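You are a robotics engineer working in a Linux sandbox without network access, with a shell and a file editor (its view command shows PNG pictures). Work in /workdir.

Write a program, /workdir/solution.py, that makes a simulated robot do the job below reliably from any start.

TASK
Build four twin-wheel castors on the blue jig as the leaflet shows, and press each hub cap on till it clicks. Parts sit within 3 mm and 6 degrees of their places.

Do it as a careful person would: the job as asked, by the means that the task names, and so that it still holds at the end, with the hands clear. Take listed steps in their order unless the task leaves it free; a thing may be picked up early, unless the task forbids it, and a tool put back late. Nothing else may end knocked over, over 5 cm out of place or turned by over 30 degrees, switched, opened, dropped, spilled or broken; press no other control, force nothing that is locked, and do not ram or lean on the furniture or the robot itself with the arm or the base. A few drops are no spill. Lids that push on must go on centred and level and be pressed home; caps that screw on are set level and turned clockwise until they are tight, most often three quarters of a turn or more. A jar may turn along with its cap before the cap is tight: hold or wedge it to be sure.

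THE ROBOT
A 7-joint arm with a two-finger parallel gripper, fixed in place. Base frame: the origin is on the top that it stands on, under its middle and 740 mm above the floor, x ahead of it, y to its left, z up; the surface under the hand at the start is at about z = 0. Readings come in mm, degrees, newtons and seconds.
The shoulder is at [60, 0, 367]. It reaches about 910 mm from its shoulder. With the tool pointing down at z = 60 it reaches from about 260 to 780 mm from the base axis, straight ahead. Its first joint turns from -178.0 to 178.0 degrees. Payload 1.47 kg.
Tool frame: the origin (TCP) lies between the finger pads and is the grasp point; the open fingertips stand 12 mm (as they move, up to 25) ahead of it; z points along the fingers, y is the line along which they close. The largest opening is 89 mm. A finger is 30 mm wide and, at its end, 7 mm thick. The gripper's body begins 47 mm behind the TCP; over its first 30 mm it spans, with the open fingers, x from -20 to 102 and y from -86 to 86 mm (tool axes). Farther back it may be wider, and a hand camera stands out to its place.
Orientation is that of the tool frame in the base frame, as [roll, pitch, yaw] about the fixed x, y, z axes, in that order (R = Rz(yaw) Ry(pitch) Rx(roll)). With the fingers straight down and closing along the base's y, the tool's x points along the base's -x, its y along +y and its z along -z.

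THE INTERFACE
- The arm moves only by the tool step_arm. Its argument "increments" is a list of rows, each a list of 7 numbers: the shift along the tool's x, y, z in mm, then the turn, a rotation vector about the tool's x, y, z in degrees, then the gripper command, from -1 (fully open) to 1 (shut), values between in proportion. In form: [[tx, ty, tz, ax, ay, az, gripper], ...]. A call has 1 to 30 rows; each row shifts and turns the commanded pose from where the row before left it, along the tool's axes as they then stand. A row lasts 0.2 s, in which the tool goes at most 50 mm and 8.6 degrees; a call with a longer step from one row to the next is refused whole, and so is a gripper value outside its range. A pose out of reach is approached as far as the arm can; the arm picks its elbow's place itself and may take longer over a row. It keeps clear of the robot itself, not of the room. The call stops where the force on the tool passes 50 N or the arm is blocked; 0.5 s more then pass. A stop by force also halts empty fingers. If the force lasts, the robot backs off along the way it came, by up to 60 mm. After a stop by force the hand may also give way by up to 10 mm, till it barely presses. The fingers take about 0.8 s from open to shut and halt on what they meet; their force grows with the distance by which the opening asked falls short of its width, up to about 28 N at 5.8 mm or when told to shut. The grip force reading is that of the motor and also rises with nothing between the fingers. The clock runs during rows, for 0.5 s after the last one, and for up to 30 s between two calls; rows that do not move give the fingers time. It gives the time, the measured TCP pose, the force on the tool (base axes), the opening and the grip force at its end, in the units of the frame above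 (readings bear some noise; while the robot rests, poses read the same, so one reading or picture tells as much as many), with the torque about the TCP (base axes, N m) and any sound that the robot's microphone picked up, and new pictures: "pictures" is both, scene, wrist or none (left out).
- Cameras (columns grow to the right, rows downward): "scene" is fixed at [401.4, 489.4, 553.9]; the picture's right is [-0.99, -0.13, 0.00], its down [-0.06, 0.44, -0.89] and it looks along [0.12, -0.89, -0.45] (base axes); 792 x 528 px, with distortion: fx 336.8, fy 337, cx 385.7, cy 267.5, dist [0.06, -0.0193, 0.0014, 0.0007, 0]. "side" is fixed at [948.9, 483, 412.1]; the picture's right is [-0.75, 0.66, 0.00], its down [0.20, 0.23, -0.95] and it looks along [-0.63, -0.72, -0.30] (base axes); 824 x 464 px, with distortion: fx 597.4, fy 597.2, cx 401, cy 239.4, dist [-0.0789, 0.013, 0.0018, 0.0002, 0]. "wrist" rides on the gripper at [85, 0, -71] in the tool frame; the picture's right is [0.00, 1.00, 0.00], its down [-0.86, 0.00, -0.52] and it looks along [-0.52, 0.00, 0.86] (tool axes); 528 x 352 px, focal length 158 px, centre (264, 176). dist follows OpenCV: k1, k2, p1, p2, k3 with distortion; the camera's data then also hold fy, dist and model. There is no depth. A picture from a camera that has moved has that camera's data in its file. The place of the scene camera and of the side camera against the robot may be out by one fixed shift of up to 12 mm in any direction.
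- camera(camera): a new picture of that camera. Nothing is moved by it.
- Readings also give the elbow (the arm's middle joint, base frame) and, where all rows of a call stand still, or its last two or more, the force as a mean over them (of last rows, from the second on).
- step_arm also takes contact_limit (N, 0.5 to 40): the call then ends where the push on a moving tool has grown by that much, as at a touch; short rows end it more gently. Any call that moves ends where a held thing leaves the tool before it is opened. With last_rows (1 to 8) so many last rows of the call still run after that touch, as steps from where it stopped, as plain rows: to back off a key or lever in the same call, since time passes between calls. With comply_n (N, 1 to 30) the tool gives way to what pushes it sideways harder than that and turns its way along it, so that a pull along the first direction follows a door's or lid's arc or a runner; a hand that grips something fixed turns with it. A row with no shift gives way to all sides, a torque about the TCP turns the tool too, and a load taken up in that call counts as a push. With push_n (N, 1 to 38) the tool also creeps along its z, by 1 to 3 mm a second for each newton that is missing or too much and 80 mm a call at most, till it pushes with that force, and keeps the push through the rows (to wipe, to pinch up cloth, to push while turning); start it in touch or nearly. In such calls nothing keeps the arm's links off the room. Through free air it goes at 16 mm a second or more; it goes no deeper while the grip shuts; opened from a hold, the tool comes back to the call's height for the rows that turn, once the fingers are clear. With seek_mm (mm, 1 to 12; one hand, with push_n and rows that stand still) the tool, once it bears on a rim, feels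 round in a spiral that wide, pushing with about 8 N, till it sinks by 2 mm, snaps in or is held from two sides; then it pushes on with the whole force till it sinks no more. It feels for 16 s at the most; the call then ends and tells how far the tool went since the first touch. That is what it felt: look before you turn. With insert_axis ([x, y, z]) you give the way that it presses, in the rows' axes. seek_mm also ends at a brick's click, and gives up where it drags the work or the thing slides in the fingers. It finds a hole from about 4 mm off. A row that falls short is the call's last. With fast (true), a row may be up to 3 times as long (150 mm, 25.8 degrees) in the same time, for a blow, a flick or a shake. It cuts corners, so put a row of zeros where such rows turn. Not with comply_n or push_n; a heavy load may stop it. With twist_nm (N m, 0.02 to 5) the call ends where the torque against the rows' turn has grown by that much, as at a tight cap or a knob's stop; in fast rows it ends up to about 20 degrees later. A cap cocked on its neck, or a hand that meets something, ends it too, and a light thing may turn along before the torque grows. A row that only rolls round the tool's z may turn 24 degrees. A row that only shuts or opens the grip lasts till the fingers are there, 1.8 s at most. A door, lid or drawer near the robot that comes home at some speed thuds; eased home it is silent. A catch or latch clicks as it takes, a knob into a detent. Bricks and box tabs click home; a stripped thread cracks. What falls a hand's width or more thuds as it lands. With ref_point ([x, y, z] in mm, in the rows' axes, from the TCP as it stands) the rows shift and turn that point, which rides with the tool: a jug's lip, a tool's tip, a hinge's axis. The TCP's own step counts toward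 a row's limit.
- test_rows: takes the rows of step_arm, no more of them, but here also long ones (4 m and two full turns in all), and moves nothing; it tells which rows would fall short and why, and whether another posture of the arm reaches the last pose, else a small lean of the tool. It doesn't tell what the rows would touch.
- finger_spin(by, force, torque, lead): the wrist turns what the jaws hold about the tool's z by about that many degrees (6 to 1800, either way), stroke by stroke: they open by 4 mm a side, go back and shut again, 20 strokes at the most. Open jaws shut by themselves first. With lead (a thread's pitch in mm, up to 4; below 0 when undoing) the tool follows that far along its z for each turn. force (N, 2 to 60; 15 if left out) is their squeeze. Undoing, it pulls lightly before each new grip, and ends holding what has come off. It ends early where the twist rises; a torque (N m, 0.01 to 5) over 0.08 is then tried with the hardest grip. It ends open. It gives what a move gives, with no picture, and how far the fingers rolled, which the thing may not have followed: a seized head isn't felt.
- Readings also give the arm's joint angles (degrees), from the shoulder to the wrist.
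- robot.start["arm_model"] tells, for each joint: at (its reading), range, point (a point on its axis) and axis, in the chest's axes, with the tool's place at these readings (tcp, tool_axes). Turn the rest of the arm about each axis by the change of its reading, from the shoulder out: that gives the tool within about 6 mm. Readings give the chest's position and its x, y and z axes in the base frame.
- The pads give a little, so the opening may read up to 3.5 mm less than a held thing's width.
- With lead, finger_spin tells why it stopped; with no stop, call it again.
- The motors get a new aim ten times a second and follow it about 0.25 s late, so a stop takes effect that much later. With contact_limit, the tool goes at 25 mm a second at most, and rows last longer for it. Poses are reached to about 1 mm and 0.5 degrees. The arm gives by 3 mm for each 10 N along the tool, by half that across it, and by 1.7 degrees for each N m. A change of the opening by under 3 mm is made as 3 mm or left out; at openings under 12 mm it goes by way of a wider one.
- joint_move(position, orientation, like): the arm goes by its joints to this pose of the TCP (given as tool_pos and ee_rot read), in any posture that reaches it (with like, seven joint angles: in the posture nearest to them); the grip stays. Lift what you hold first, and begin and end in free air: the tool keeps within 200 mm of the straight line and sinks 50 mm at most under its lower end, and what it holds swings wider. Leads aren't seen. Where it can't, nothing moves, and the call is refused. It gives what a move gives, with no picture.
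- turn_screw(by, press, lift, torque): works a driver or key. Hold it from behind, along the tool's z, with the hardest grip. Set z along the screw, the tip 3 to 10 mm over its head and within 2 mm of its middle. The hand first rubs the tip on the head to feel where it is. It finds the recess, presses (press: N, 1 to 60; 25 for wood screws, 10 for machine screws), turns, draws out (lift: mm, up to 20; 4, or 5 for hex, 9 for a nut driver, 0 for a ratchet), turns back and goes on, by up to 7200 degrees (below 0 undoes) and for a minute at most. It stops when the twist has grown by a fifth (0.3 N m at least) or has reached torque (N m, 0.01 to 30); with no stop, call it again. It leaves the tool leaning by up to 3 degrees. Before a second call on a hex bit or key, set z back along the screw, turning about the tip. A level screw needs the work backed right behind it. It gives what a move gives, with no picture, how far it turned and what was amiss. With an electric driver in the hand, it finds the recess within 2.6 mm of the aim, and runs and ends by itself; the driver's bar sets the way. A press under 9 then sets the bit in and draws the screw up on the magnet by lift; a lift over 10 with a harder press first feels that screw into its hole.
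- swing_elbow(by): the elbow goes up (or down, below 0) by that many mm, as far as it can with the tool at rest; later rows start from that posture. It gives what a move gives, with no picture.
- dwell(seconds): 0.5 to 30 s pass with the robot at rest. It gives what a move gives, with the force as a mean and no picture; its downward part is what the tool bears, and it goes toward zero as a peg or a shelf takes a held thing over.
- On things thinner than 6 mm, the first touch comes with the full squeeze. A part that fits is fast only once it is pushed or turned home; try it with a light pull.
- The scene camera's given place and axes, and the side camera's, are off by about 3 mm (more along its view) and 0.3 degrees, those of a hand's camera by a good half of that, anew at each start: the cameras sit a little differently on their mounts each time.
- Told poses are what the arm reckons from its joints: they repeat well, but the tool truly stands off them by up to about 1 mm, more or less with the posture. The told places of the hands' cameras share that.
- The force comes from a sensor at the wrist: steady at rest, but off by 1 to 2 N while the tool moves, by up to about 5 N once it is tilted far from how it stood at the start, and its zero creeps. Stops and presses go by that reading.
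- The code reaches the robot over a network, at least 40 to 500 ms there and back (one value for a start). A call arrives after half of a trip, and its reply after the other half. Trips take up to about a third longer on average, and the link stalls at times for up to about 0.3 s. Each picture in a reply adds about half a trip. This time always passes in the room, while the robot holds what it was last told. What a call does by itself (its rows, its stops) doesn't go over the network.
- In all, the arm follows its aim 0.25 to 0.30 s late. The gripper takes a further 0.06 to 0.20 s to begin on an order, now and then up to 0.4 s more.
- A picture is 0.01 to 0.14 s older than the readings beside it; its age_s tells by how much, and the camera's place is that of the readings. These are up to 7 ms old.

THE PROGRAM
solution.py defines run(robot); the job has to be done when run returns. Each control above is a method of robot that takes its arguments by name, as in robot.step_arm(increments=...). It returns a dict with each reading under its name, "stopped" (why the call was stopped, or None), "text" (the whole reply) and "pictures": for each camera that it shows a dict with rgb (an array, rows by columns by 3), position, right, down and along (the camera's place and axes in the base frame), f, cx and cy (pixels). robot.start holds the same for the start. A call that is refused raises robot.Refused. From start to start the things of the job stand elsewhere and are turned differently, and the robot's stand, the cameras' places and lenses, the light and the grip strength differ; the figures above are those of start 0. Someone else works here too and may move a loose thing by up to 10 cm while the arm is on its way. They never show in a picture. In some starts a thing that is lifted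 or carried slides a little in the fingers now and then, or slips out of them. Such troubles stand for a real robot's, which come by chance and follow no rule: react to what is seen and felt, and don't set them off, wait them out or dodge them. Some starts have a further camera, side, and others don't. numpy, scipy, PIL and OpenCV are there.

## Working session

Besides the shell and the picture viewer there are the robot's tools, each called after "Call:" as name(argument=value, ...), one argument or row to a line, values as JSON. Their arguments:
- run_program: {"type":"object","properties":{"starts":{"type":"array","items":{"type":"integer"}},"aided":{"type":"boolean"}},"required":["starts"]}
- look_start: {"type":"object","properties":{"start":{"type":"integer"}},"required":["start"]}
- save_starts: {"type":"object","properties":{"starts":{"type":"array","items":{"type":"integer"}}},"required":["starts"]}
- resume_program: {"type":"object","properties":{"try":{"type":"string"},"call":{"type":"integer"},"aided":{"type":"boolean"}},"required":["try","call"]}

Start 0 reads:
time: 0.0
tool_pos: [267.4, -434.4, 288.7]
ee_rot: [-180.0, 0.0, -180.0]
force: [0.0, 0.0, 0.0]
wrist_torque: [0.0, 0.0, 0.0]
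finger_gap: 88.8
finger_force: 0.0
joint angles: [-62.6, 4.5, -1.9, 118.2, 0.2, 57.3, 115.4]
elbow: [93.0, -68.0, 655.1]
chest position: [-0.0, -0.1, 367.1]
chest axes: [[1.0, 0.0, 0.0], [0.0, 1.0, 0.0], [0.0, 0.0, 1.0]]
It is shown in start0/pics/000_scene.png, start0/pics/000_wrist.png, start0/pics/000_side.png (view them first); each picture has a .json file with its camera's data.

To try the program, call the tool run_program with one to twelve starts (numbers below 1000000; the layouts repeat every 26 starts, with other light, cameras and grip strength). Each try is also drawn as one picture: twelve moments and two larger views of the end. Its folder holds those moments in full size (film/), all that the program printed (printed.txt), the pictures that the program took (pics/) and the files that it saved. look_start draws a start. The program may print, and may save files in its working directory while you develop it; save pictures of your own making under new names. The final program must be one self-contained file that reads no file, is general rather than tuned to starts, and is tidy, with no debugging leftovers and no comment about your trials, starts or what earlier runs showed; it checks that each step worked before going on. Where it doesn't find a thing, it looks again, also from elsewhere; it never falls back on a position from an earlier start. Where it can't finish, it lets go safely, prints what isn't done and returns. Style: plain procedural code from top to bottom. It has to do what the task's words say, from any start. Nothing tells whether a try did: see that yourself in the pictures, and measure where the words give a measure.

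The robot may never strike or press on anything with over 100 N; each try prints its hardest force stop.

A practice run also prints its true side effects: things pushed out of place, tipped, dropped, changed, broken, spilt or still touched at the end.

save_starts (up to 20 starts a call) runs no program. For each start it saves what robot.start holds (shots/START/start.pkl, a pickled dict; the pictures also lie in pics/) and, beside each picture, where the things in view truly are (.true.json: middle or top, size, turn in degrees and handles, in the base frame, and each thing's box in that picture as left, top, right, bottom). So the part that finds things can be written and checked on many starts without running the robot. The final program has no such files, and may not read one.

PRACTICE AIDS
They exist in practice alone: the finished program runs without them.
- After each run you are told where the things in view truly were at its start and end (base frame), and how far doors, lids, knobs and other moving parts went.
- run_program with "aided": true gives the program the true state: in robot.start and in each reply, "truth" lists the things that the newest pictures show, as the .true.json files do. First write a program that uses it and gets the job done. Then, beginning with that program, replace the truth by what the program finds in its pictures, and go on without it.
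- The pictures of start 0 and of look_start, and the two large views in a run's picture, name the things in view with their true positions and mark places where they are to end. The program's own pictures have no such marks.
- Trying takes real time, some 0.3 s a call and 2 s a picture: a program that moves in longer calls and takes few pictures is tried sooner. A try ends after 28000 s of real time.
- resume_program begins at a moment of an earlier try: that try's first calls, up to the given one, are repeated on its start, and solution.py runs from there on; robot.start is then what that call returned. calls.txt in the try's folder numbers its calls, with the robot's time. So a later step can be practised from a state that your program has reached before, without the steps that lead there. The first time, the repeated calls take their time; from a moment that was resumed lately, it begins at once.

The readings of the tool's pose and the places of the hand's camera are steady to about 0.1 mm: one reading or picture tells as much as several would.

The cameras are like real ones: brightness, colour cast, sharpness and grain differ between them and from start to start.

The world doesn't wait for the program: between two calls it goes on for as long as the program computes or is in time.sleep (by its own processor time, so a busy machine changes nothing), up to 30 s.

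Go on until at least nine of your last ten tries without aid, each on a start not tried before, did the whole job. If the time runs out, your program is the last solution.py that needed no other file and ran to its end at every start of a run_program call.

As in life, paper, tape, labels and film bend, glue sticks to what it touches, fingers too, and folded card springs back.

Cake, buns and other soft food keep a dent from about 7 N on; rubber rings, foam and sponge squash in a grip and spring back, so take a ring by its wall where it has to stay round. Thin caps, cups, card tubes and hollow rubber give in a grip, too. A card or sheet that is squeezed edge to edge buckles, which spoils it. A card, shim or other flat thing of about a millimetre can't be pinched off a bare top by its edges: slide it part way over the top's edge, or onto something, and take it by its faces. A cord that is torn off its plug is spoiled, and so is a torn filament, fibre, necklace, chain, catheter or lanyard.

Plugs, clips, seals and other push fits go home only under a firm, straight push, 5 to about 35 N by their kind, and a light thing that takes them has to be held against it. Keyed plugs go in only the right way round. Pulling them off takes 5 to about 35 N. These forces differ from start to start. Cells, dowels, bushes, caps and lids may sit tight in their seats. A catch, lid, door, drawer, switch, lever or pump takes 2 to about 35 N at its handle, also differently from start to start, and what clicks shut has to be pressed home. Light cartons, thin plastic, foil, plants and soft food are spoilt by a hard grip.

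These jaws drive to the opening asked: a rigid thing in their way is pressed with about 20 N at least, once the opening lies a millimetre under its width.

```bash
cd /workdir; ls -laR . | head -50; cat start0/pics/*.json; nproc; python3 -V
```

```text
.:
total 16
drwxr-xr-x  4 agent agent 4096 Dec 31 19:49 .
drwxr-xr-x 22 root  root  4096 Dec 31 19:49 ..
drwxr-xr-x  2 agent agent 4096 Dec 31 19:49 pics
drwxr-xr-x  3 agent agent 4096 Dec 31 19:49 start0

./pics:
total 8
drwxr-xr-x 2 agent agent 4096 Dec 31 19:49 .
drwxr-xr-x 4 agent agent 4096 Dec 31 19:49 ..

./start0:
total 12
drwxr-xr-x 3 agent agent 4096 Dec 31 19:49 .
drwxr-xr-x 4 agent agent 4096 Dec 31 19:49 ..
drwxr-xr-x 2 agent agent 4096 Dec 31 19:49 pics

./start0/pics:
total 1484
drwxr-xr-x 2 agent agent   4096 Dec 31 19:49 .
drwxr-xr-x 3 agent agent   4096 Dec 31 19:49 ..
-rw-r--r-- 1 agent agent    271 Jan  1  1970 000_scene.json
-rw-r--r-- 1 agent agent 605490 Jan  1  1970 000_scene.png
-rw-r--r-- 1 agent agent    270 Jan  1  1970 000_side.json
-rw-r--r-- 1 agent agent 580163 Jan  1  1970 000_side.png
-rw-r--r-- 1 agent agent    190 Jan  1  1970 000_wrist.json
-rw-r--r-- 1 agent agent 307322 Jan  1  1970 000_wrist.png
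{"position": [401.4, 489.4, 553.9], "right": [-0.991, -0.1336, 0.0], "down": [-0.0598, 0.4433, -0.8944], "along": [0.1195, -0.8863, -0.4474], "f": 336.8, "cx": 385.7, "cy": 267.5, "fy": 337.0, "dist": [0.06, -0.0193, 0.0014, 0.0007, 0], "model": "radial", "age_s": 0.108}{"position": [948.9, 483.0, 412.1], "right": [-0.7533, 0.6576, 0.0], "down": [0.1964, 0.225, -0.9544], "along": [-0.6276, -0.719, -0.2986], "f": 597.4, "cx": 401.0, "cy": 239.4, "fy": 597.2, "dist": [-0.0789, 0.013, 0.0018, 0.0002, 0], "model": "radial", "age_s": 0.109}{"position": [183.0, -434.6, 359.3], "right": [0.0003, 1.0, 0.0001], "down": [0.8557, -0.0002, 0.5176], "along": [0.5176, -0.0, -0.8557], "f": 158.5, "cx": 264.0, "cy": 176.0, "age_s": 0.03}2
Python 3.13.15
```

View /workdir/start0/pics/000_scene.png

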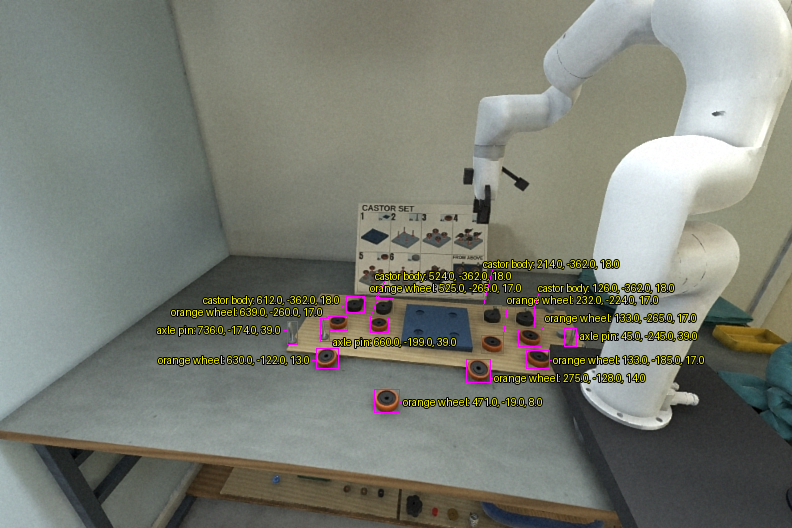

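View /workdir/start0/pics/000_wrist.png

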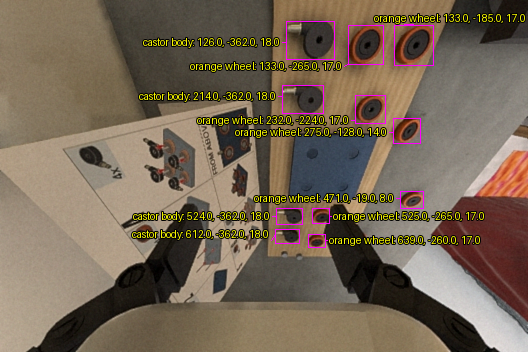

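View /workdir/start0/pics/000_side.png

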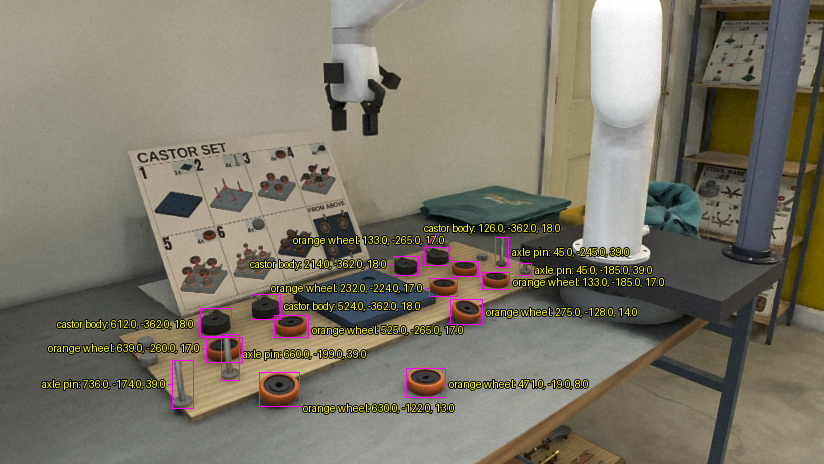

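Call:
save_starts(
  starts=[0,1,2,3,4,5,6,7,8,9,10,11,12,13,14,15,16,17,18,19],
)

```text
shots/0: start.pkl, pics/000_scene.true.json, pics/000_wrist.true.json, pics/000_side.true.json
shots/1: start.pkl, pics/000_scene.true.json, pics/000_wrist.true.json, pics/000_side.true.json
shots/2: start.pkl, pics/000_scene.true.json, pics/000_wrist.true.json, pics/000_side.true.json
shots/3: start.pkl, pics/000_scene.true.json, pics/000_wrist.true.json, pics/000_side.true.json
shots/4: start.pkl, pics/000_scene.true.json, pics/000_wrist.true.json, pics/000_side.true.json
shots/5: start.pkl, pics/000_scene.true.json, pics/000_wrist.true.json, pics/000_side.true.json
shots/6: start.pkl, pics/000_scene.true.json, pics/000_wrist.true.json, pics/000_side.true.json
shots/7: start.pkl, pics/000_scene.true.json, pics/000_wrist.true.json, pics/000_side.true.json
shots/8: start.pkl, pics/000_scene.true.json, pics/000_wrist.true.json, pics/000_side.true.json
shots/9: start.pkl, pics/000_scene.true.json, pics/000_wrist.true.json, pics/000_side.true.json
shots/10: start.pkl, pics/000_scene.true.json, pics/000_wrist.true.json, pics/000_side.true.json
shots/11: start.pkl, pics/000_scene.true.json, pics/000_wrist.true.json, pics/000_side.true.json
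shots/12: start.pkl, pics/000_scene.true.json, pics/000_wrist.true.json, pics/000_side.true.json
shots/13: start.pkl, pics/000_scene.true.json, pics/000_wrist.true.json, pics/000_side.true.json
shots/14: start.pkl, pics/000_scene.true.json, pics/000_wrist.true.json, pics/000_side.true.json
shots/15: start.pkl, pics/000_scene.true.json, pics/000_wrist.true.json, pics/000_side.true.json
shots/16: start.pkl, pics/000_scene.true.json, pics/000_wrist.true.json, pics/000_side.true.json
shots/17: start.pkl, pics/000_scene.true.json, pics/000_wrist.true.json, pics/000_side.true.json
shots/18: start.pkl, pics/000_scene.true.json, pics/000_wrist.true.json, pics/000_side.true.json
shots/19: start.pkl, pics/000_scene.true.json, pics/000_wrist.true.json, pics/000_side.true.json
```

Call:
save_starts(
  starts=[20,21,22,23,24,25],
)

```text
shots/20: start.pkl, pics/000_scene.true.json, pics/000_wrist.true.json, pics/000_side.true.json
shots/21: start.pkl, pics/000_scene.true.json, pics/000_wrist.true.json, pics/000_side.true.json
shots/22: start.pkl, pics/000_scene.true.json, pics/000_wrist.true.json, pics/000_side.true.json
shots/23: start.pkl, pics/000_scene.true.json, pics/000_wrist.true.json, pics/000_side.true.json
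shots/24: start.pkl, pics/000_scene.true.json, pics/000_wrist.true.json, pics/000_side.true.json
shots/25: start.pkl, pics/000_scene.true.json, pics/000_wrist.true.json, pics/000_side.true.json
```

```bash
cd /workdir; ls shots/0/pics shots/1/pics; cat shots/0/pics/000_scene.true.json; echo; cat shots/0/pics/000_side.true.json; echo; python3 -c "
import pickle
s=pickle.load(open('shots/0/start.pkl','rb'))
for k,v in s.items():
    if k!='pictures': print(k,v)
for k,v in s['pictures'].items():
    print(k,{a:(b if a!='rgb' else b.shape) for a,b in v.items()})
"
```

```text
shots/0/pics:
000_scene.json
000_scene.png
000_scene.true.json
000_side.json
000_side.png
000_side.true.json
000_wrist.json
000_wrist.png
000_wrist.true.json

shots/1/pics:
000_scene.json
000_scene.png
000_scene.true.json
000_side.json
000_side.png
000_side.true.json
000_wrist.json
000_wrist.png
000_wrist.true.json
{"time_s": 0.0, "things": [{"name": "axle pin", "centre": [660.0, -199.0, 39.0], "size": [24.0, 24.0, 60.0], "yaw": 86.0, "tilt": 0, "foot_top_z": [9.0, 69.0], "box": [320, 318, 329, 341]}, {"name": "orange wheel", "centre": [471.0, -19.0, 8.0], "size": [51.0, 51.0, 15.0], "yaw": -176.0, "tilt": 0, "foot_top_z": [0.0, 15.0], "box": [374, 389, 399, 412]}, {"name": "orange wheel", "centre": [525.0, -265.0, 17.0], "size": [51.0, 51.0, 15.0], "yaw": 180.0, "tilt": 0, "foot_top_z": [9.0, 24.0], "box": [370, 317, 388, 332]}, {"name": "castor body", "centre": [524.0, -362.0, 18.0], "size": [48.0, 76.0, 18.0], "yaw": -180.0, "tilt": 0, "foot_top_z": [9.0, 27.0], "box": [375, 298, 393, 315]}, {"name": "axle pin", "centre": [45.0, -185.0, 39.0], "size": [24.0, 24.0, 60.0], "yaw": 180.0, "tilt": 0, "foot_top_z": [9.0, 69.0]}, {"name": "orange wheel", "centre": [275.0, -128.0, 14.0], "size": [51.0, 51.0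, 15.0], "yaw": -176.0, "tilt": 15, "foot_top_z": [0.0, 28.0], "box": [466, 359, 490, 382]}, {"name": "orange wheel", "centre": [232.0, -224.0, 17.0], "size": [51.0, 51.0, 15.0], "yaw": 139.0, "tilt": 0, "foot_top_z": [9.0, 24.0], "box": [481, 335, 503, 353]}, {"name": "castor body", "centre": [214.0, -362.0, 18.0], "size": [48.0, 76.0, 18.0], "yaw": -180.0, "tilt": 0, "foot_top_z": [9.0, 27.0], "box": [483, 305, 501, 323]}, {"name": "axle pin", "centre": [736.0, -174.0, 39.0], "size": [24.0, 24.0, 60.0], "yaw": -100.0, "tilt": 0, "foot_top_z": [9.0, 69.0], "box": [287, 321, 297, 344]}, {"name": "orange wheel", "centre": [630.0, -122.0, 13.0], "size": [51.0, 51.0, 15.0], "yaw": -56.0, "tilt": 12, "foot_top_z": [-2.0, 27.0], "box": [316, 348, 338, 368]}, {"name": "orange wheel", "centre": [639.0, -260.0, 17.0], "size": [51.0, 51.0, 15.0], "yaw": 103.0, "tilt": 0, "foot_top_z": [9.0, 24.0], "box": [329, 316, 347, 330]}, {"name": "castor body", "centre": [612.0, -362.0, 18.0], "size": [48.0, 76.0, 18.0], "yaw": -180.0, "tilt": 0, "foot_top_z": [9.0, 27.0], "box": [346, 296, 364, 312]}, {"name": "axle pin", "centre": [45.0, -245.0, 39.0], "size": [24.0, 24.0, 60.0], "yaw": 180.0, "tilt": 0, "foot_top_z": [9.0, 69.0], "box": [564, 328, 576, 346]}, {"name": "orange wheel", "centre": [133.0, -185.0, 17.0], "size": [51.0, 51.0, 15.0], "yaw": 180.0, "tilt": 0, "foot_top_z": [9.0, 24.0], "box": [526, 350, 549, 368]}, {"name": "orange wheel", "centre": [133.0, -265.0, 17.0], "size": [51.0, 51.0, 15.0], "yaw": 180.0, "tilt": 0, "foot_top_z": [9.0, 24.0], "box": [518, 329, 541, 346]}, {"name": "castor body", "centre": [126.0, -362.0, 18.0], "size": [48.0, 76.0, 18.0], "yaw": -180.0, "tilt": 0, "foot_top_z": [9.0, 27.0], "box": [515, 307, 534, 327]}]}
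{"time_s": 0.0, "things": [{"name": "axle pin", "centre": [660.0, -199.0, 39.0], "size": [24.0, 24.0, 60.0], "yaw": 86.0, "tilt": 0, "foot_top_z": [9.0, 69.0], "box": [221, 334, 239, 380]}, {"name": "orange wheel", "centre": [471.0, -19.0, 8.0], "size": [51.0, 51.0, 15.0], "yaw": -176.0, "tilt": 0, "foot_top_z": [0.0, 15.0], "box": [406, 368, 445, 397]}, {"name": "orange wheel", "centre": [525.0, -265.0, 17.0], "size": [51.0, 51.0, 15.0], "yaw": 180.0, "tilt": 0, "foot_top_z": [9.0, 24.0], "box": [274, 315, 308, 337]}, {"name": "castor body", "centre": [524.0, -362.0, 18.0], "size": [48.0, 76.0, 18.0], "yaw": -180.0, "tilt": 0, "foot_top_z": [9.0, 27.0], "box": [251, 294, 280, 319]}, {"name": "axle pin", "centre": [45.0, -185.0, 39.0], "size": [24.0, 24.0, 60.0], "yaw": 180.0, "tilt": 0, "foot_top_z": [9.0, 69.0], "box": [519, 263, 531, 275]}, {"name": "orange wheel", "centre": [275.0, -128.0, 14.0], "size": [51.0, 51.0, 15.0], "yaw": -176.0, "tilt": 15, "foot_top_z": [0.0, 28.0], "box": [450, 299, 482, 324]}, {"name": "orange wheel", "centre": [232.0, -224.0, 17.0], "size": [51.0, 51.0, 15.0], "yaw": 139.0, "tilt": 0, "foot_top_z": [9.0, 24.0], "box": [429, 278, 457, 296]}, {"name": "castor body", "centre": [214.0, -362.0, 18.0], "size": [48.0, 76.0, 18.0], "yaw": -180.0, "tilt": 0, "foot_top_z": [9.0, 27.0], "box": [393, 256, 418, 275]}, {"name": "axle pin", "centre": [736.0, -174.0, 39.0], "size": [24.0, 24.0, 60.0], "yaw": -100.0, "tilt": 0, "foot_top_z": [9.0, 69.0], "box": [172, 360, 193, 408]}, {"name": "orange wheel", "centre": [630.0, -122.0, 13.0], "size": [51.0, 51.0, 15.0], "yaw": -56.0, "tilt": 12, "foot_top_z": [-2.0, 27.0], "box": [259, 372, 299, 406]}, {"name": "orange wheel", "centre": [639.0, -260.0, 17.0], "size": [51.0, 51.0, 15.0], "yaw": 103.0, "tilt":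 0, "foot_top_z": [9.0, 24.0], "box": [206, 337, 242, 362]}, {"name": "castor body", "centre": [612.0, -362.0, 18.0], "size": [48.0, 76.0, 18.0], "yaw": -180.0, "tilt": 0, "foot_top_z": [9.0, 27.0], "box": [200, 308, 231, 336]}, {"name": "axle pin", "centre": [45.0, -245.0, 39.0], "size": [24.0, 24.0, 60.0], "yaw": 180.0, "tilt": 0, "foot_top_z": [9.0, 69.0], "box": [495, 237, 508, 267]}, {"name": "orange wheel", "centre": [133.0, -185.0, 17.0], "size": [51.0, 51.0, 15.0], "yaw": 180.0, "tilt": 0, "foot_top_z": [9.0, 24.0], "box": [482, 272, 509, 289]}, {"name": "orange wheel", "centre": [133.0, -265.0, 17.0], "size": [51.0, 51.0, 15.0], "yaw": 180.0, "tilt": 0, "foot_top_z": [9.0, 24.0], "box": [451, 261, 478, 276]}, {"name": "castor body", "centre": [126.0, -362.0, 18.0], "size": [48.0, 76.0, 18.0], "yaw": -180.0, "tilt": 0, "foot_top_z": [9.0, 27.0], "box": [424, 247, 449, 265]}]}
stopped None
text time: 0.0
tool_pos: [267.4, -434.4, 288.7]
ee_rot: [-180.0, 0.0, -180.0]
force: [0.0, 0.0, 0.0]
wrist_torque: [0.0, 0.0, 0.0]
finger_gap: 88.8
finger_force: 0.0
joint angles: [-62.6, 4.5, -1.9, 118.2, 0.2, 57.3, 115.4]
elbow: [93.0, -68.0, 655.1]
chest position: [-0.0, -0.1, 367.1]
chest axes: [[1.0, 0.0, 0.0], [0.0, 1.0, 0.0], [0.0, 0.0, 1.0]]
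time 0.0
tool_pos [267.4, -434.4, 288.7]
ee_rot [-180.0, 0.0, -180.0]
force [0.0, 0.0, 0.0]
wrist_torque [0.0, 0.0, 0.0]
finger_gap 88.8
finger_force 0.0
joint angles [-62.6, 4.5, -1.9, 118.2, 0.2, 57.3, 115.4]
elbow [93.0, -68.0, 655.1]
chest position [-0.0, -0.1, 367.1]
chest axes [[1.0, 0.0, 0.0], [0.0, 1.0, 0.0], [0.0, 0.0, 1.0]]
arm_model {'at': [-62.64, 4.48, -1.9, 118.17, 0.18, 57.34, 115.37], 'range': [[-175.0, 175.0], [-116.0, 118.0], [-175.0, 175.0], [-3.0, 181.0], [-175.0, 175.0], [-95.0, 178.0], [-175.0, 175.0]], 'point': [[60.0, 0.0, 0.0], [60.0, 0.0, 0.0], [70.5, -20.3, 292.1], [93.0, -67.6, 288.0], [234.7, -365.8, 168.5], [234.7, -365.8, 168.5], [267.3, -434.5, 71.5]], 'axis': [[0.0, 0.0, 1.0], [0.8881, 0.4596, 0.0], [0.0359, -0.0694, 0.9969], [0.9028, 0.43, -0.0026], [0.3608, -0.7607, -0.5395], [0.9036, 0.4285, 0.0001], [0.0001, -0.0001, -1.0]], 'slides': [False, False, False, False, False, False, False], 'tcp': [267.3, -434.5, -78.3], 'tool_axes': [[-1.0, 0.0, -0.0001], [0.0, 1.0, -0.0001], [0.0001, -0.0001, -1.0]]}
scene {'position': array([401.4, 489.4, 553.9]), 'right': array([-0.991 , -0.1336,  0.    ]), 'down': array([-0.0598,  0.4433, -0.8944]), 'along': array([ 0.1195, -0.8863, -0.4474]), 'f': 336.8, 'cx': 385.7, 'cy': 267.5, 'fy': 337.0, 'dist': array([ 0.06  , -0.0193,  0.0014,  0.0007,  0.    ]), 'model': 'radial', 'age_s': 0.108, 'rgb': (528, 792, 3)}
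wrist {'position': array([ 183. , -434.6,  359.3]), 'right': array([3.e-04, 1.e+00, 1.e-04]), 'down': array([ 8.557e-01, -2.000e-04,  5.176e-01]), 'along': array([ 0.5176, -0.    , -0.8557]), 'f': 158.5, 'cx': 264.0, 'cy': 176.0, 'age_s': 0.03, 'rgb': (352, 528, 3)}
side {'position': array([948.9, 483. , 412.1]), 'right': array([-0.7533,  0.6576,  0.    ]), 'down': array([ 0.1964,  0.225 , -0.9544]), 'along': array([-0.6276, -0.719 , -0.2986]), 'f': 597.4, 'cx': 401.0, 'cy': 239.4, 'fy': 597.2, 'dist': array([-0.0789,  0.013 ,  0.0018,  0.0002,  0.    ]), 'model': 'radial', 'age_s': 0.109, 'rgb': (464, 824, 3)}
```

```bash
cd /workdir; python3 -c "
import json,pickle,glob
for i in range(26):
    s=pickle.load(open(f'shots/{i}/start.pkl','rb'))
    print('==',i,s['tool_pos'],s['ee_rot'],s['joint angles'],list(s['pictures']), s['chest position'])
    for k,v in s['pictures'].items(): print('   ',k,v['position'],v['rgb'].shape,v['f'])
    t=json.load(open(f'shots/{i}/pics/000_scene.true.json'))['things']
    for n in sorted(set(x['name'] for x in t)):
        print('  ',n,[(*[int(c) for c in x['centre']],int(x['yaw']),x['tilt']) for x in t if x['name']==n], set(tuple(x['size']) for x in t if x['name']==n))
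"
```

```text
== 0 [267.4, -434.4, 288.7] [-180.0, 0.0, -180.0] [-62.6, 4.5, -1.9, 118.2, 0.2, 57.3, 115.4] ['scene', 'wrist', 'side'] [-0.0, -0.1, 367.1]
    scene [401.4 489.4 553.9] (528, 792, 3) 336.8
    wrist [ 183.  -434.6  359.3] (352, 528, 3) 158.5
    side [948.9 483.  412.1] (464, 824, 3) 597.4
   axle pin [(660, -199, 39, 86, 0), (45, -185, 39, 180, 0), (736, -174, 39, -100, 0), (45, -245, 39, 180, 0)] {(24.0, 24.0, 60.0)}
   castor body [(524, -362, 18, -180, 0), (214, -362, 18, -180, 0), (612, -362, 18, -180, 0), (126, -362, 18, -180, 0)] {(48.0, 76.0, 18.0)}
   orange wheel [(471, -19, 8, -176, 0), (525, -265, 17, 180, 0), (275, -128, 14, -176, 15), (232, -224, 17, 139, 0), (630, -122, 13, -56, 12), (639, -260, 17, 103, 0), (133, -185, 17, 180, 0), (133, -265, 17, 180, 0)] {(51.0, 51.0, 15.0)}
== 1 [462.3, 4.4, 280.7] [180.0, 0.0, 180.0] [78.5, -32.9, -70.7, 133.2, -34.8, 63.7, -151.7] ['scene', 'wrist', 'side'] [0.1, 0.0, 367.2]
    scene [225.8 492.2 552.7] (528, 792, 3) 374.9
    wrist [376.7   4.6 351.3] (352, 528, 3) 158.5
    side [499.3 995.7 526.4] (464, 824, 3) 597.4
   axle pin [(607, 354, 39, -151, 0), (163, -99, 39, -135, 0), (614, 410, 39, 44, 0), (255, -154, 39, -122, 0)] {(24.0, 24.0, 60.0)}
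   castor body [(627, 115, 18, -135, 0), (420, -126, 18, -62, 0), (738, 239, 18, 45, 0), (345, -167, 18, -135, 0)] {(48.0, 76.0, 18.0)}
   orange wheel [(479, 274, 17, -57, 0), (559, 184, 17, -135, 0), (238, 124, 8, 67, 0), (339, -35, 17, -135, 0), (560, 298, 17, -135, 0), (711, 144, 17, -59, 0), (225, -37, 17, -135, 0), (281, -93, 17, -135, 0)] {(51.0, 51.0, 15.0)}
== 2 [459.2, -58.9, 321.6] [180.0, 0.0, -179.9] [-96.0, -52.4, 68.1, 126.8, 47.9, 82.5, 132.4] ['scene', 'wrist', 'side'] [0.1, 0.1, 367.1]
    scene [ 402.6 -495.   708.6] (528, 792, 3) 332.4
    wrist [375.1 -58.9 392. ] (352, 528, 3) 158.5
    side [935.6 449.  527.3] (464, 824, 3) 559.8
   axle pin [(724, -91, 8, -9, 99), (45, -185, 39, 180, 0), (736, -210, 39, 155, 0), (45, -245, 39, 180, 0)] {(24.0, 24.0, 60.0)}
   castor body [(524, -362, 18, -180, 0), (221, -368, 18, 158, 0), (615, -328, 18, 108, 0), (106, -377, 18, 10, 0)] {(48.0, 76.0, 18.0)}
   orange wheel [(510, 7, 8, 167, 0), (525, -265, 17, 180, 0), (254, -136, 15, -25, 19), (215, -265, 17, 180, 0), (659, -125, 13, -166, 13), (610, -233, 17, -10, 0), (133, -185, 17, 180, 0), (133, -265, 17, 180, 0)] {(51.0, 51.0, 15.0)}
== 3 [265.9, 292.6, 337.2] [180.0, 0.0, -179.9] [46.6, -22.2, 7.4, 136.9, 3.1, 65.2, -127.9] ['scene', 'wrist', 'side'] [0.0, -0.0, 367.1]
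    scene [ 217.1 -493.2  709.8] (528, 792, 3) 366.1
    wrist [181.9 292.5 407.7] (352, 528, 3) 158.5
    side [ 567.2 -585.2  469.4] (464, 824, 3) 505.3
   axle pin [(144, 501, 39, -24, 0), (185, -155, 39, -90, 0), (245, 522, 39, -145, 0), (245, -155, 39, -90, 0)] {(24.0, 24.0, 60.0)}
   castor body [(362, 324, 18, -90, 0), (362, 14, 18, -90, 0), (334, 421, 18, -171, 0), (362, -74, 18, -90, 0)] {(48.0, 76.0, 18.0)}
   orange wheel [(166, 313, 17, 150, 0), (276, 325, 17, -36, 0), (191, 29, 17, -144, 0), (265, 15, 17, -90, 0), (135, 430, 15, -7, 19), (234, 449, 17, 145, 0), (185, -67, 17, -90, 0), (265, -67, 17, -90, 0)] {(51.0, 51.0, 15.0)}
== 4 [402.6, 132.1, 276.5] [179.9, 0.1, 179.9] [74.5, -25.6, -50.4, 141.5, -23.2, 57.6, -140.0] ['scene', 'wrist', 'side'] [-0.0, 0.0, 367.1]
    scene [ 215.8 -640.7  553.5] (528, 792, 3) 310.4
    wrist [316.7 132.4 346.6] (352, 528, 3) 158.5
    side [ 105.6 -704.4  371.6] (464, 824, 3) 584.7
   axle pin [(167, 538, 39, -163, 0), (185, -155, 39, -90, 0), (322, 582, 8, -164, 99), (269, -161, 39, 60, 0)] {(24.0, 24.0, 60.0)}
   castor body [(362, 324, 18, -90, 0), (375, 17, 18, 100, 0), (362, 412, 18, -90, 0), (362, -74, 18, -90, 0)] {(48.0, 76.0, 18.0)}
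   orange wheel [(185, 325, 17, -90, 0), (293, 481, 17, -177, 0), (196, 36, 17, -103, 0), (265, 15, 17, -90, 0), (176, 418, 17, -135, 0), (276, 342, 17, 33, 0), (185, -67, 17, -90, 0), (265, -67, 17, -90, 0)] {(51.0, 51.0, 15.0)}
== 5 [164.8, 449.1, 324.9] [-179.9, 0.0, -180.0] [70.3, -1.3, 6.5, 118.8, 0.1, 62.6, -103.3] ['scene', 'wrist', 'side'] [-0.0, 0.1, 367.1]
    scene [396.6 643.3 549.9] (528, 792, 3) 385.9
    wrist [ 79.8 449.8 395.5] (352, 528, 3) 158.5
    side [ 326.4 -686.1  322.8] (464, 824, 3) 555.7
   axle pin [(152, 486, 39, 101, 0), (185, -155, 39, -90, 0), (251, 584, 8, 171, 99), (245, -155, 39, -90, 0)] {(24.0, 24.0, 60.0)}
   castor body [(362, 324, 18, -90, 0), (362, 14, 18, -90, 0), (384, 409, 18, 142, 0), (362, -74, 18, -90, 0)] {(48.0, 76.0, 18.0)}
   orange wheel [(147, 330, 17, 99, 0), (275, 334, 17, 174, 0), (157, 45, 17, 180, 0), (265, 15, 17, -90, 0), (129, 402, 14, -94, 15), (265, 407, 17, -90, 0), (185, -67, 17, -90, 0), (265, -67, 17, -90, 0)] {(51.0, 51.0, 15.0)}
== 6 [335.7, -226.3, 283.9] [179.9, 0.1, 179.9] [-49.2, -19.2, 9.3, 143.5, 3.8, 55.5, 137.5] ['scene', 'wrist', 'side'] [-0.1, -0.2, 367.0]
    scene [396.6 492.4 550.6] (528, 792, 3) 310.9
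    wrist [ 249.9 -225.4  354.3] (352, 528, 3) 158.5
    side [  84.8 -839.7  559.2] (464, 824, 3) 560.8
   axle pin [(211, 335, 39, 99, 0), (185, -355, 39, -90, 0), (152, 334, 39, 114, 0), (245, -355, 39, -90, 0)] {(24.0, 24.0, 60.0)}
   castor body [(362, 124, 18, -90, 0), (358, -193, 18, 155, 0), (362, 212, 18, -90, 0), (362, -274, 18, -90, 0)] {(48.0, 76.0, 18.0)}
   orange wheel [(185, 125, 17, -90, 0), (312, 322, 17, 114, 0), (132, -157, 15, -178, 17), (265, -185, 17, -90, 0), (145, 244, 17, -155, 0), (265, 207, 17, -90, 0), (185, -267, 17, -90, 0), (265, -267, 17, -90, 0)] {(51.0, 51.0, 15.0)}
== 7 [453.2, -95.4, 304.5] [180.0, 0.0, -179.9] [-102.4, -54.2, 70.2, 128.3, 50.5, 81.6, 125.8] ['scene', 'wrist', 'side'] [-0.2, -0.1, 366.8]
    scene [  50.9 -640.6  551.8] (528, 792, 3) 398.4
    wrist [369.  -96.3 374.7] (352, 528, 3) 158.5
    side [-102.6 -804.9  358.8] (464, 824, 3) 530.8
   axle pin [(541, 121, 39, -169, 0), (21, -240, 39, -135, 0), (477, 254, 39, -42, 0), (64, -283, 39, -135, 0)] {(24.0, 24.0, 60.0)}
   castor body [(485, -27, 18, -135, 0), (302, -245, 18, -139, 0), (562, 38, 18, -55, 0), (204, -316, 18, 52, 0)] {(48.0, 76.0, 18.0)}
   orange wheel [(295, 163, 8, -58, 0), (417, 42, 17, -135, 0), (163, -53, 17, -135, 0), (181, -133, 17, -59, 0), (419, 157, 17, -135, 0), (475, 100, 17, -135, 0), (83, -178, 17, -135, 0), (140, -235, 17, -135, 0)] {(51.0, 51.0, 15.0)}
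== 8 [350.0, -297.4, 342.9] [180.0, 0.0, 180.0] [-49.2, -10.9, 3.3, 125.9, 0.7, 64.9, 133.8] ['scene', 'wrist', 'side'] [-0.1, 0.0, 366.9]
    scene [  54.1 -493.7  550.4] (528, 792, 3) 308.4
    wrist [ 264.3 -297.3  413.3] (352, 528, 3) 158.5
    side [-425.2 -544.1  376.6] (464, 824, 3) 526.4
   axle pin [(687, -329, 39, -60, 0), (45, -185, 39, 180, 0), (732, -298, 39, 20, 0), (8, -279, 39, -154, 0)] {(24.0, 24.0, 60.0)}
   castor body [(528, -352, 18, 24, 0), (211, -351, 18, 32, 0), (612, -362, 18, -180, 0), (126, -362, 18, -180, 0)] {(48.0, 76.0, 18.0)}
   orange wheel [(486, 5, 8, 151, 0), (525, -265, 17, 180, 0), (215, -185, 17, 180, 0), (215, -265, 17, 180, 0), (607, -185, 17, 180, 0), (607, -265, 17, 180, 0), (133, -185, 17, 180, 0), (133, -265, 17, 180, 0)] {(51.0, 51.0, 15.0)}
== 9 [307.6, -225.1, 265.8] [180.0, 0.0, -179.9] [-47.3, -22.0, 4.9, 149.2, 2.3, 52.8, 135.8] ['scene', 'wrist', 'side'] [-0.0, -0.1, 367.0]
    scene [225.2 492.7 551.3] (528, 792, 3) 365.3
    wrist [ 222.1 -224.3  336.2] (352, 528, 3) 158.5
    side [-244.9 -876.2  423.5] (464, 824, 3) 597.4
   axle pin [(254, 237, 39, 38, 0), (185, -455, 39, -90, 0), (245, 195, 39, -90, 0), (288, -496, 39, 30, 0)] {(24.0, 24.0, 60.0)}
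   castor body [(406, -42, 18, 180, 0), (356, -272, 18, -174, 0), (381, 105, 18, 64, 0), (362, -374, 18, -90, 0)] {(48.0, 76.0, 18.0)}
   orange wheel [(166, 48, 17, -81, 0), (265, 25, 17, -90, 0), (120, -249, 13, -146, 12), (278, -276, 17, 133, 0), (173, 169, 17, -50, 0), (280, 128, 17, 167, 0), (185, -367, 17, -90, 0), (265, -367, 17, -90, 0)] {(51.0, 51.0, 15.0)}
== 10 [354.1, 152.9, 323.2] [-180.0, 0.0, -180.0] [58.1, -30.5, -27.0, 142.8, -14.6, 65.6, -139.5] ['scene', 'wrist', 'side'] [-0.1, 0.1, 367.1]
    scene [  53.6 -491.9  711.3] (528, 792, 3) 298.3
    wrist [269.4 152.2 393.7] (352, 528, 3) 158.5
    side [436.4 979.5 539.1] (464, 824, 3) 554.5
   axle pin [(772, 244, 39, -114, 0), (163, -99, 39, -135, 0), (579, 368, 39, 104, 0), (205, -141, 39, -135, 0)] {(24.0, 24.0, 60.0)}
   castor body [(627, 115, 18, -135, 0), (407, -105, 18, -135, 0), (742, 179, 18, 132, 0), (358, -178, 18, -7, 0)] {(48.0, 76.0, 18.0)}
   orange wheel [(502, 240, 17, -135, 0), (559, 184, 17, -135, 0), (283, 21, 17, -135, 0), (339, -35, 17, -135, 0), (612, 439, 13, 62, 13), (617, 242, 17, -135, 0), (225, -37, 17, -135, 0), (281, -93, 17, -135, 0)] {(51.0, 51.0, 15.0)}
== 11 [255.9, 319.1, 357.6] [179.9, 0.1, 180.0] [49.9, -19.8, 7.6, 131.5, 2.8, 68.0, -124.0] ['scene', 'wrist', 'side'] [0.0, 0.2, 366.8]
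    scene [  51.1 -639.2  554.1] (528, 792, 3) 362.6
    wrist [171.8 319.5 428. ] (352, 528, 3) 158.5
    side [631.9 901.5 538.6] (464, 824, 3) 528.0
   axle pin [(545, 328, 39, 126, 0), (163, -99, 39, -135, 0), (656, 381, 39, -93, 0), (205, -141, 39, -135, 0)] {(24.0, 24.0, 60.0)}
   castor body [(627, 115, 18, -135, 0), (407, -105, 18, -135, 0), (659, 208, 18, -78, 0), (327, -147, 18, 125, 0)] {(48.0, 76.0, 18.0)}
   orange wheel [(478, 259, 17, 88, 0), (559, 184, 17, -135, 0), (283, 21, 17, -135, 0), (345, -28, 17, 156, 0), (577, 400, 13, -108, 13), (619, 314, 17, 98, 0), (225, -37, 17, -135, 0), (281, -93, 17, -135, 0)] {(51.0, 51.0, 15.0)}
== 12 [451.8, 99.2, 316.8] [-179.9, -0.1, 180.0] [91.9, -36.0, -66.7, 129.0, -34.9, 70.9, -137.2] ['scene', 'wrist', 'side'] [-0.1, 0.1, 367.1]
    scene [ 53.1 494.6 548.5] (528, 792, 3) 273.8
    wrist [367.5  99.4 387.5] (352, 528, 3) 158.5
    side [ 570.2 -599.8  483.4] (464, 824, 3) 498.2
   axle pin [(84, 449, 8, -81, 99), (185, -155, 39, -90, 0), (245, 495, 39, -90, 0), (245, -155, 39, -90, 0)] {(24.0, 24.0, 60.0)}
   castor body [(362, 324, 18, -90, 0), (360, 10, 18, 168, 0), (317, 419, 18, -108, 0), (362, -74, 18, -90, 0)] {(48.0, 76.0, 18.0)}
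   orange wheel [(65, 353, 8, -167, 0), (265, 325, 17, -90, 0), (185, 15, 17, -90, 0), (265, 15, 17, -90, 0), (221, 430, 17, 109, 0), (125, 541, 13, -171, 14), (185, -67, 17, -90, 0), (265, -67, 17, -90, 0)] {(51.0, 51.0, 15.0)}
== 13 [450.3, -107.9, 349.9] [180.0, 0.0, -179.9] [-102.5, -50.3, 65.4, 123.5, 44.6, 85.0, 127.0] ['scene', 'wrist', 'side'] [0.2, -0.1, 366.9]
    scene [  56.3 -497.7  709.4] (528, 792, 3) 342.8
    wrist [ 364.3 -108.   420.2] (352, 528, 3) 158.5
    side [   61.1 -1166.6   472.3] (464, 824, 3) 538.2
   axle pin [(220, -17, 39, -126, 0), (185, -655, 39, -90, 0), (238, 32, 39, 136, 0), (245, -655, 39, -90, 0)] {(24.0, 24.0, 60.0)}
   castor body [(386, -175, 18, 23, 0), (362, -486, 18, -90, 0), (391, -62, 18, -27, 0), (362, -574, 18, -90, 0)] {(48.0, 76.0, 18.0)}
   orange wheel [(135, -177, 15, -31, 19), (295, -192, 17, 40, 0), (125, -440, 13, -5, 13), (261, -460, 17, 85, 0), (199, -90, 17, 177, 0), (303, 28, 17, 25, 0), (185, -567, 17, -90, 0), (265, -567, 17, -90, 0)] {(51.0, 51.0, 15.0)}
== 14 [368.9, 131.2, 283.5] [-179.7, 0.0, -179.9] [57.0, -27.4, -31.7, 146.6, -16.9, 58.4, -142.9] ['scene', 'wrist', 'side'] [0.1, 0.0, 367.2]
    scene [ 218.  -493.9  709.6] (528, 792, 3) 300.5
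    wrist [284.1 130.7 353.9] (352, 528, 3) 158.5
    side [1076.3  393.4  404. ] (464, 824, 3) 597.4
   axle pin [(723, -163, 39, 25, 0), (95, -185, 39, 180, 0), (718, -261, 39, 22, 0), (91, -270, 39, 22, 0)] {(24.0, 24.0, 60.0)}
   castor body [(574, -362, 18, -180, 0), (271, -360, 18, 148, 0), (659, -401, 18, 86, 0), (176, -362, 18, -180, 0)] {(48.0, 76.0, 18.0)}
   orange wheel [(580, -143, 17, -32, 0), (575, -265, 17, 180, 0), (265, -185, 17, 180, 0), (265, -265, 17, 180, 0), (657, -185, 17, 180, 0), (650, -291, 17, -94, 0), (183, -185, 17, 180, 0), (183, -265, 17, 180, 0)] {(51.0, 51.0, 15.0)}
== 15 [103.8, 498.0, 281.5] [-180.0, 0.0, -180.0] [79.5, 8.3, 5.7, 114.7, -0.9, 57.0, -94.4] ['scene', 'wrist', 'side'] [0.1, -0.1, 367.0]
    scene [ 402.8 -641.3  711.4] (528, 792, 3) 359.4
    wrist [ 18.6 497.4 352.1] (352, 528, 3) 158.5
    side [ 558.8 -617.2  438.9] (464, 824, 3) 504.2
   axle pin [(273, 389, 39, -175, 0), (185, -155, 39, -90, 0), (363, 590, 8, -179, 99), (245, -155, 39, -90, 0)] {(24.0, 24.0, 60.0)}
   castor body [(348, 327, 18, 160, 0), (362, 14, 18, -90, 0), (362, 412, 18, -90, 0), (381, -71, 18, 66, 0)] {(48.0, 76.0, 18.0)}
   orange wheel [(94, 331, 8, -21, 0), (272, 310, 17, -178, 0), (170, 22, 17, 18, 0), (265, 15, 17, -90, 0), (185, 407, 17, -90, 0), (120, 494, 12, 48, 12), (185, -67, 17, -90, 0), (265, -67, 17, -90, 0)] {(51.0, 51.0, 15.0)}
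== 16 [429.8, -230.7, 318.7] [180.0, 0.1, 179.9] [-19.6, -6.0, -12.0, 124.9, -1.4, 60.9, 149.2] ['scene', 'wrist', 'side'] [-0.1, -0.1, 366.9]
    scene [  56.3 -497.2  549.4] (528, 792, 3) 274.3
    wrist [ 344.6 -231.5  389. ] (352, 528, 3) 158.5
    side [1083.2  301.   516.4] (464, 824, 3) 564.2
   axle pin [(707, -316, 39, 75, 0), (45, -185, 39, 180, 0), (605, -210, 39, -39, 0), (45, -245, 39, 180, 0)] {(24.0, 24.0, 60.0)}
   castor body [(524, -362, 18, -180, 0), (220, -363, 18, 124, 0), (612, -362, 18, -180, 0), (126, -362, 18, -180, 0)] {(48.0, 76.0, 18.0)}
   orange wheel [(513, -10, 8, 20, 0), (525, -265, 17, 180, 0), (268, -125, 13, 47, 14), (215, -265, 17, 180, 0), (731, -125, 13, -59, 13), (670, -231, 17, -102, 0), (133, -185, 17, 180, 0), (133, -265, 17, 180, 0)] {(51.0, 51.0, 15.0)}
== 17 [462.6, -18.2, 288.2] [180.0, 0.0, 180.0] [75.0, -33.6, -69.7, 132.4, -34.9, 65.1, -154.7] ['scene', 'wrist', 'side'] [0.1, 0.1, 367.0]
    scene [ 399.2 -492.3  550.6] (528, 792, 3) 359.3
    wrist [376.8 -17.8 358.6] (352, 528, 3) 158.5
    side [  73.6 -927.1  430.9] (464, 824, 3) 597.4
   axle pin [(122, 332, 30, 144, 0), (185, -355, 39, -90, 0), (170, 336, 39, 147, 0), (286, -395, 39, 177, 0)] {(24.0, 24.0, 60.0)}
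   castor body [(362, 124, 18, -90, 0), (358, -185, 18, 164, 0), (377, 227, 18, 171, 0), (362, -274, 18, -90, 0)] {(48.0, 76.0, 18.0)}
   orange wheel [(163, 116, 17, 69, 0), (265, 125, 17, -90, 0), (130, -169, 14, 82, 16), (238, -163, 17, 88, 0), (156, 231, 17, 30, 0), (283, 202, 17, -84, 0), (185, -267, 17, -90, 0), (265, -267, 17, -90, 0)] {(51.0, 51.0, 15.0)}
== 18 [267.7, -374.3, 277.1] [180.0, 0.0, -179.9] [-63.4, -4.4, 2.4, 130.6, 0.2, 53.9, 118.8] ['scene', 'wrist', 'side'] [0.0, -0.1, 366.9]
    scene [  54.5 -644.6  549.5] (528, 792, 3) 320.5
    wrist [ 183.4 -373.7  347.6] (352, 528, 3) 158.5
    side [-358.3 -966.3  533.2] (464, 824, 3) 597.4
   axle pin [(386, 88, 8, 176, 99), (185, -655, 39, -90, 0), (334, 97, 8, -160, 99), (245, -655, 39, -90, 0)] {(24.0, 24.0, 60.0)}
   castor body [(362, -176, 18, -90, 0), (368, -484, 18, 140, 0), (362, -88, 18, -90, 0), (362, -574, 18, -90, 0)] {(48.0, 76.0, 18.0)}
   orange wheel [(132, -162, 15, -165, 17), (265, -175, 17, -90, 0), (153, -435, 17, -4, 0), (265, -485, 17, -90, 0), (159, -65, 17, -143, 0), (264, -21, 17, 98, 0), (185, -567, 17, -90, 0), (265, -567, 17, -90, 0)] {(51.0, 51.0, 15.0)}
== 19 [414.9, 336.2, 347.0] [-180.0, 0.0, -179.9] [36.5, 2.9, 7.1, 110.2, -0.4, 66.9, -136.3] ['scene', 'wrist', 'side'] [0.1, 0.1, 366.9]
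    scene [ 55.7 497.5 709. ] (528, 792, 3) 334.7
    wrist [330.  335.1 417.4] (352, 528, 3) 158.5
    side [ 412.2 -645.9  436.1] (464, 824, 3) 513.8
   axle pin [(143, 594, 8, -17, 99), (185, -155, 39, -90, 0), (282, 460, 39, 91, 0), (245, -155, 39, -90, 0)] {(24.0, 24.0, 60.0)}
   castor body [(362, 324, 18, -90, 0), (362, 14, 18, -90, 0), (362, 412, 18, -90, 0), (367, -66, 18, 175, 0)] {(48.0, 76.0, 18.0)}
   orange wheel [(185, 325, 17, -90, 0), (265, 325, 17, -90, 0), (185, 15, 17, -90, 0), (265, 15, 17, -90, 0), (185, 407, 17, -90, 0), (260, 394, 17, -171, 0), (185, -67, 17, -90, 0), (265, -67, 17, -90, 0)] {(51.0, 51.0, 15.0)}
== 20 [455.1, -194.4, 352.4] [180.0, 0.0, -180.0] [-43.5, -6.8, 16.5, 119.9, 2.1, 66.6, 152.1] ['scene', 'wrist', 'side'] [0.1, -0.2, 367.0]
    scene [  54.7 -495.2  709.3] (528, 792, 3) 385.3
    wrist [ 369.1 -194.8  422.9] (352, 528, 3) 158.5
    side [1089.   258.1  413.7] (464, 824, 3) 583.4
   axle pin [(695, -185, 39, 180, 0), (45, -185, 39, 180, 0), (694, -299, 39, 79, 0), (-47, -308, 8, 106, 99)] {(24.0, 24.0, 60.0)}
   castor body [(505, -380, 18, 163, 0), (215, -373, 18, -176, 0), (723, -239, 18, 86, 0), (126, -362, 18, -180, 0)] {(48.0, 76.0, 18.0)}
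   orange wheel [(570, -78, 8, 133, 0), (525, -265, 17, 180, 0), (265, -130, 14, -115, 15), (215, -265, 17, 180, 0), (661, -120, 12, 74, 12), (607, -265, 17, 180, 0), (133, -185, 17, 180, 0), (133, -265, 17, 180, 0)] {(51.0, 51.0, 15.0)}
== 21 [174.1, 467.6, 299.2] [180.0, 0.0, -179.9] [70.3, 3.8, 6.1, 117.2, -0.5, 59.0, -103.4] ['scene', 'wrist', 'side'] [0.1, 0.1, 367.2]
    scene [ 215.2 -642.   552.2] (528, 792, 3) 305.0
    wrist [ 88.  467.8 369.7] (352, 528, 3) 158.5
    side [ 382.1 -739.9  334.9] (464, 824, 3) 558.7
   axle pin [(183, 472, 39, -15, 0), (185, -155, 39, -90, 0), (378, 588, 8, -179, 99), (302, -244, 8, -8, 99)] {(24.0, 24.0, 60.0)}
   castor body [(362, 324, 18, -90, 0), (379, 41, 18, 85, 0), (362, 412, 18, -90, 0), (381, -45, 18, -43, 0)] {(48.0, 76.0, 18.0)}
   orange wheel [(120, 322, 13, 102, 12), (265, 325, 17, -90, 0), (185, 15, 17, -90, 0), (249, 17, 17, 91, 0), (276, 550, 14, 89, 15), (265, 407, 17, -90, 0), (185, -67, 17, -90, 0), (265, -67, 17, -90, 0)] {(51.0, 51.0, 15.0)}
== 22 [483.9, -2.8, 301.7] [-179.9, 0.0, 180.0] [-91.8, 43.3, 105.4, 125.8, -43.5, 73.9, -146.2] ['scene', 'wrist', 'side'] [0.1, -0.1, 366.8]
    scene [ 53.1 641.6 551.7] (528, 792, 3) 344.1
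    wrist [398.9  -3.4 372.4] (352, 528, 3) 158.5
    side [ 168.2 -665.1  484.6] (464, 824, 3) 531.6
   axle pin [(148, 521, 39, -47, 0), (185, -155, 39, -90, 0), (265, 469, 39, -75, 0), (286, -121, 39, -176, 0)] {(24.0, 24.0, 60.0)}
   castor body [(345, 305, 18, 86, 0), (362, 14, 18, -90, 0), (353, 444, 18, -92, 0), (362, -74, 18, -90, 0)] {(48.0, 76.0, 18.0)}
   orange wheel [(131, 364, 14, -98, 16), (265, 325, 17, -90, 0), (185, 15, 17, -90, 0), (265, 15, 17, -90, 0), (167, 451, 17, -32, 0), (265, 407, 17, -90, 0), (185, -67, 17, -90, 0), (265, -67, 17, -90, 0)] {(51.0, 51.0, 15.0)}
== 23 [462.5, -16.3, 327.3] [-180.0, 0.0, 180.0] [86.0, 60.0, -113.2, 125.5, 52.8, 89.3, 134.5] ['scene', 'wrist', 'side'] [-0.0, 0.1, 366.9]
    scene [  49.7 -490.2  552.8] (528, 792, 3) 353.1
    wrist [377.  -16.1 397.8] (352, 528, 3) 158.5
    side [576.7 952.9 514.9] (464, 824, 3) 570.4
   axle pin [(762, 344, 8, -35, 99), (183, -243, 8, -40, 99), (642, 307, 39, -150, 0), (205, -141, 39, -135, 0)] {(24.0, 24.0, 60.0)}
   castor body [(627, 115, 18, -135, 0), (407, -105, 18, -135, 0), (689, 177, 18, -135, 0), (342, -167, 18, -2, 0)] {(48.0, 76.0, 18.0)}
   orange wheel [(491, 378, 8, -111, 0), (571, 175, 17, 134, 0), (272, 73, 17, 170, 0), (339, -35, 17, -135, 0), (614, 382, 17, -89, 0), (617, 242, 17, -135, 0), (225, -37, 17, -135, 0), (281, -93, 17, -135, 0)] {(51.0, 51.0, 15.0)}
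== 24 [425.3, 322.8, 327.5] [180.0, 0.0, 180.0] [34.4, 3.5, 7.3, 112.8, -0.5, 63.8, -138.1] ['scene', 'wrist', 'side'] [0.1, -0.0, 366.9]
    scene [ 54.7 495.5 549.2] (528, 792, 3) 273.8
    wrist [340.7 323.3 398. ] (352, 528, 3) 158.5
    side [ 547.3 -593.6  468.6] (464, 824, 3) 504.1
   axle pin [(203, 443, 39, -53, 0), (185, -155, 39, -90, 0), (211, 583, 8, -163, 99), (245, -155, 39, -90, 0)] {(24.0, 24.0, 60.0)}
   castor body [(362, 324, 18, -90, 0), (387, 21, 18, -151, 0), (384, 408, 18, 45, 0), (362, -74, 18, -90, 0)] {(48.0, 76.0, 18.0)}
   orange wheel [(157, 365, 17, 106, 0), (334, 502, 17, 157, 0), (198, 21, 17, -2, 0), (265, 15, 17, -90, 0), (142, 441, 17, -101, 0), (135, 538, 15, -117, 18), (185, -67, 17, -90, 0), (265, -67, 17, -90, 0)] {(51.0, 51.0, 15.0)}
== 25 [363.3, 145.8, 275.9] [-180.0, 0.0, -180.0] [62.0, -27.2, -34.5, 147.3, -18.0, 57.0, -139.4] ['scene', 'wrist', 'side'] [-0.0, -0.0, 367.0]
    scene [217.5 643.  549.9] (528, 792, 3) 285.2
    wrist [278.1 146.7 346.3] (352, 528, 3) 158.5
    side [ 259.2 -988.5  585.3] (464, 824, 3) 597.4
   axle pin [(164, 466, 39, 101, 0), (185, -155, 39, -90, 0), (328, 586, 8, -8, 99), (245, -155, 39, -90, 0)] {(24.0, 24.0, 60.0)}
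   castor body [(362, 324, 18, -90, 0), (350, 34, 18, 94, 0), (395, 453, 18, 176, 0), (362, -74, 18, -90, 0)] {(48.0, 76.0, 18.0)}
   orange wheel [(170, 322, 17, 56, 0), (265, 325, 17, -90, 0), (185, 15, 17, -90, 0), (265, 15, 17, -90, 0), (280, 448, 17, 50, 0), (266, 549, 14, 3, 16), (185, -67, 17, -90, 0), (265, -67, 17, -90, 0)] {(51.0, 51.0, 15.0)}
```

```bash
cd /workdir; python3 -c "
from PIL import Image
im=Image.open('shots/0/pics/000_side.png').crop((100,120,600,440)).resize((1500,960),Image.LANCZOS); im.save('/tmp/a.png')
"
```

```text
(no output)
```

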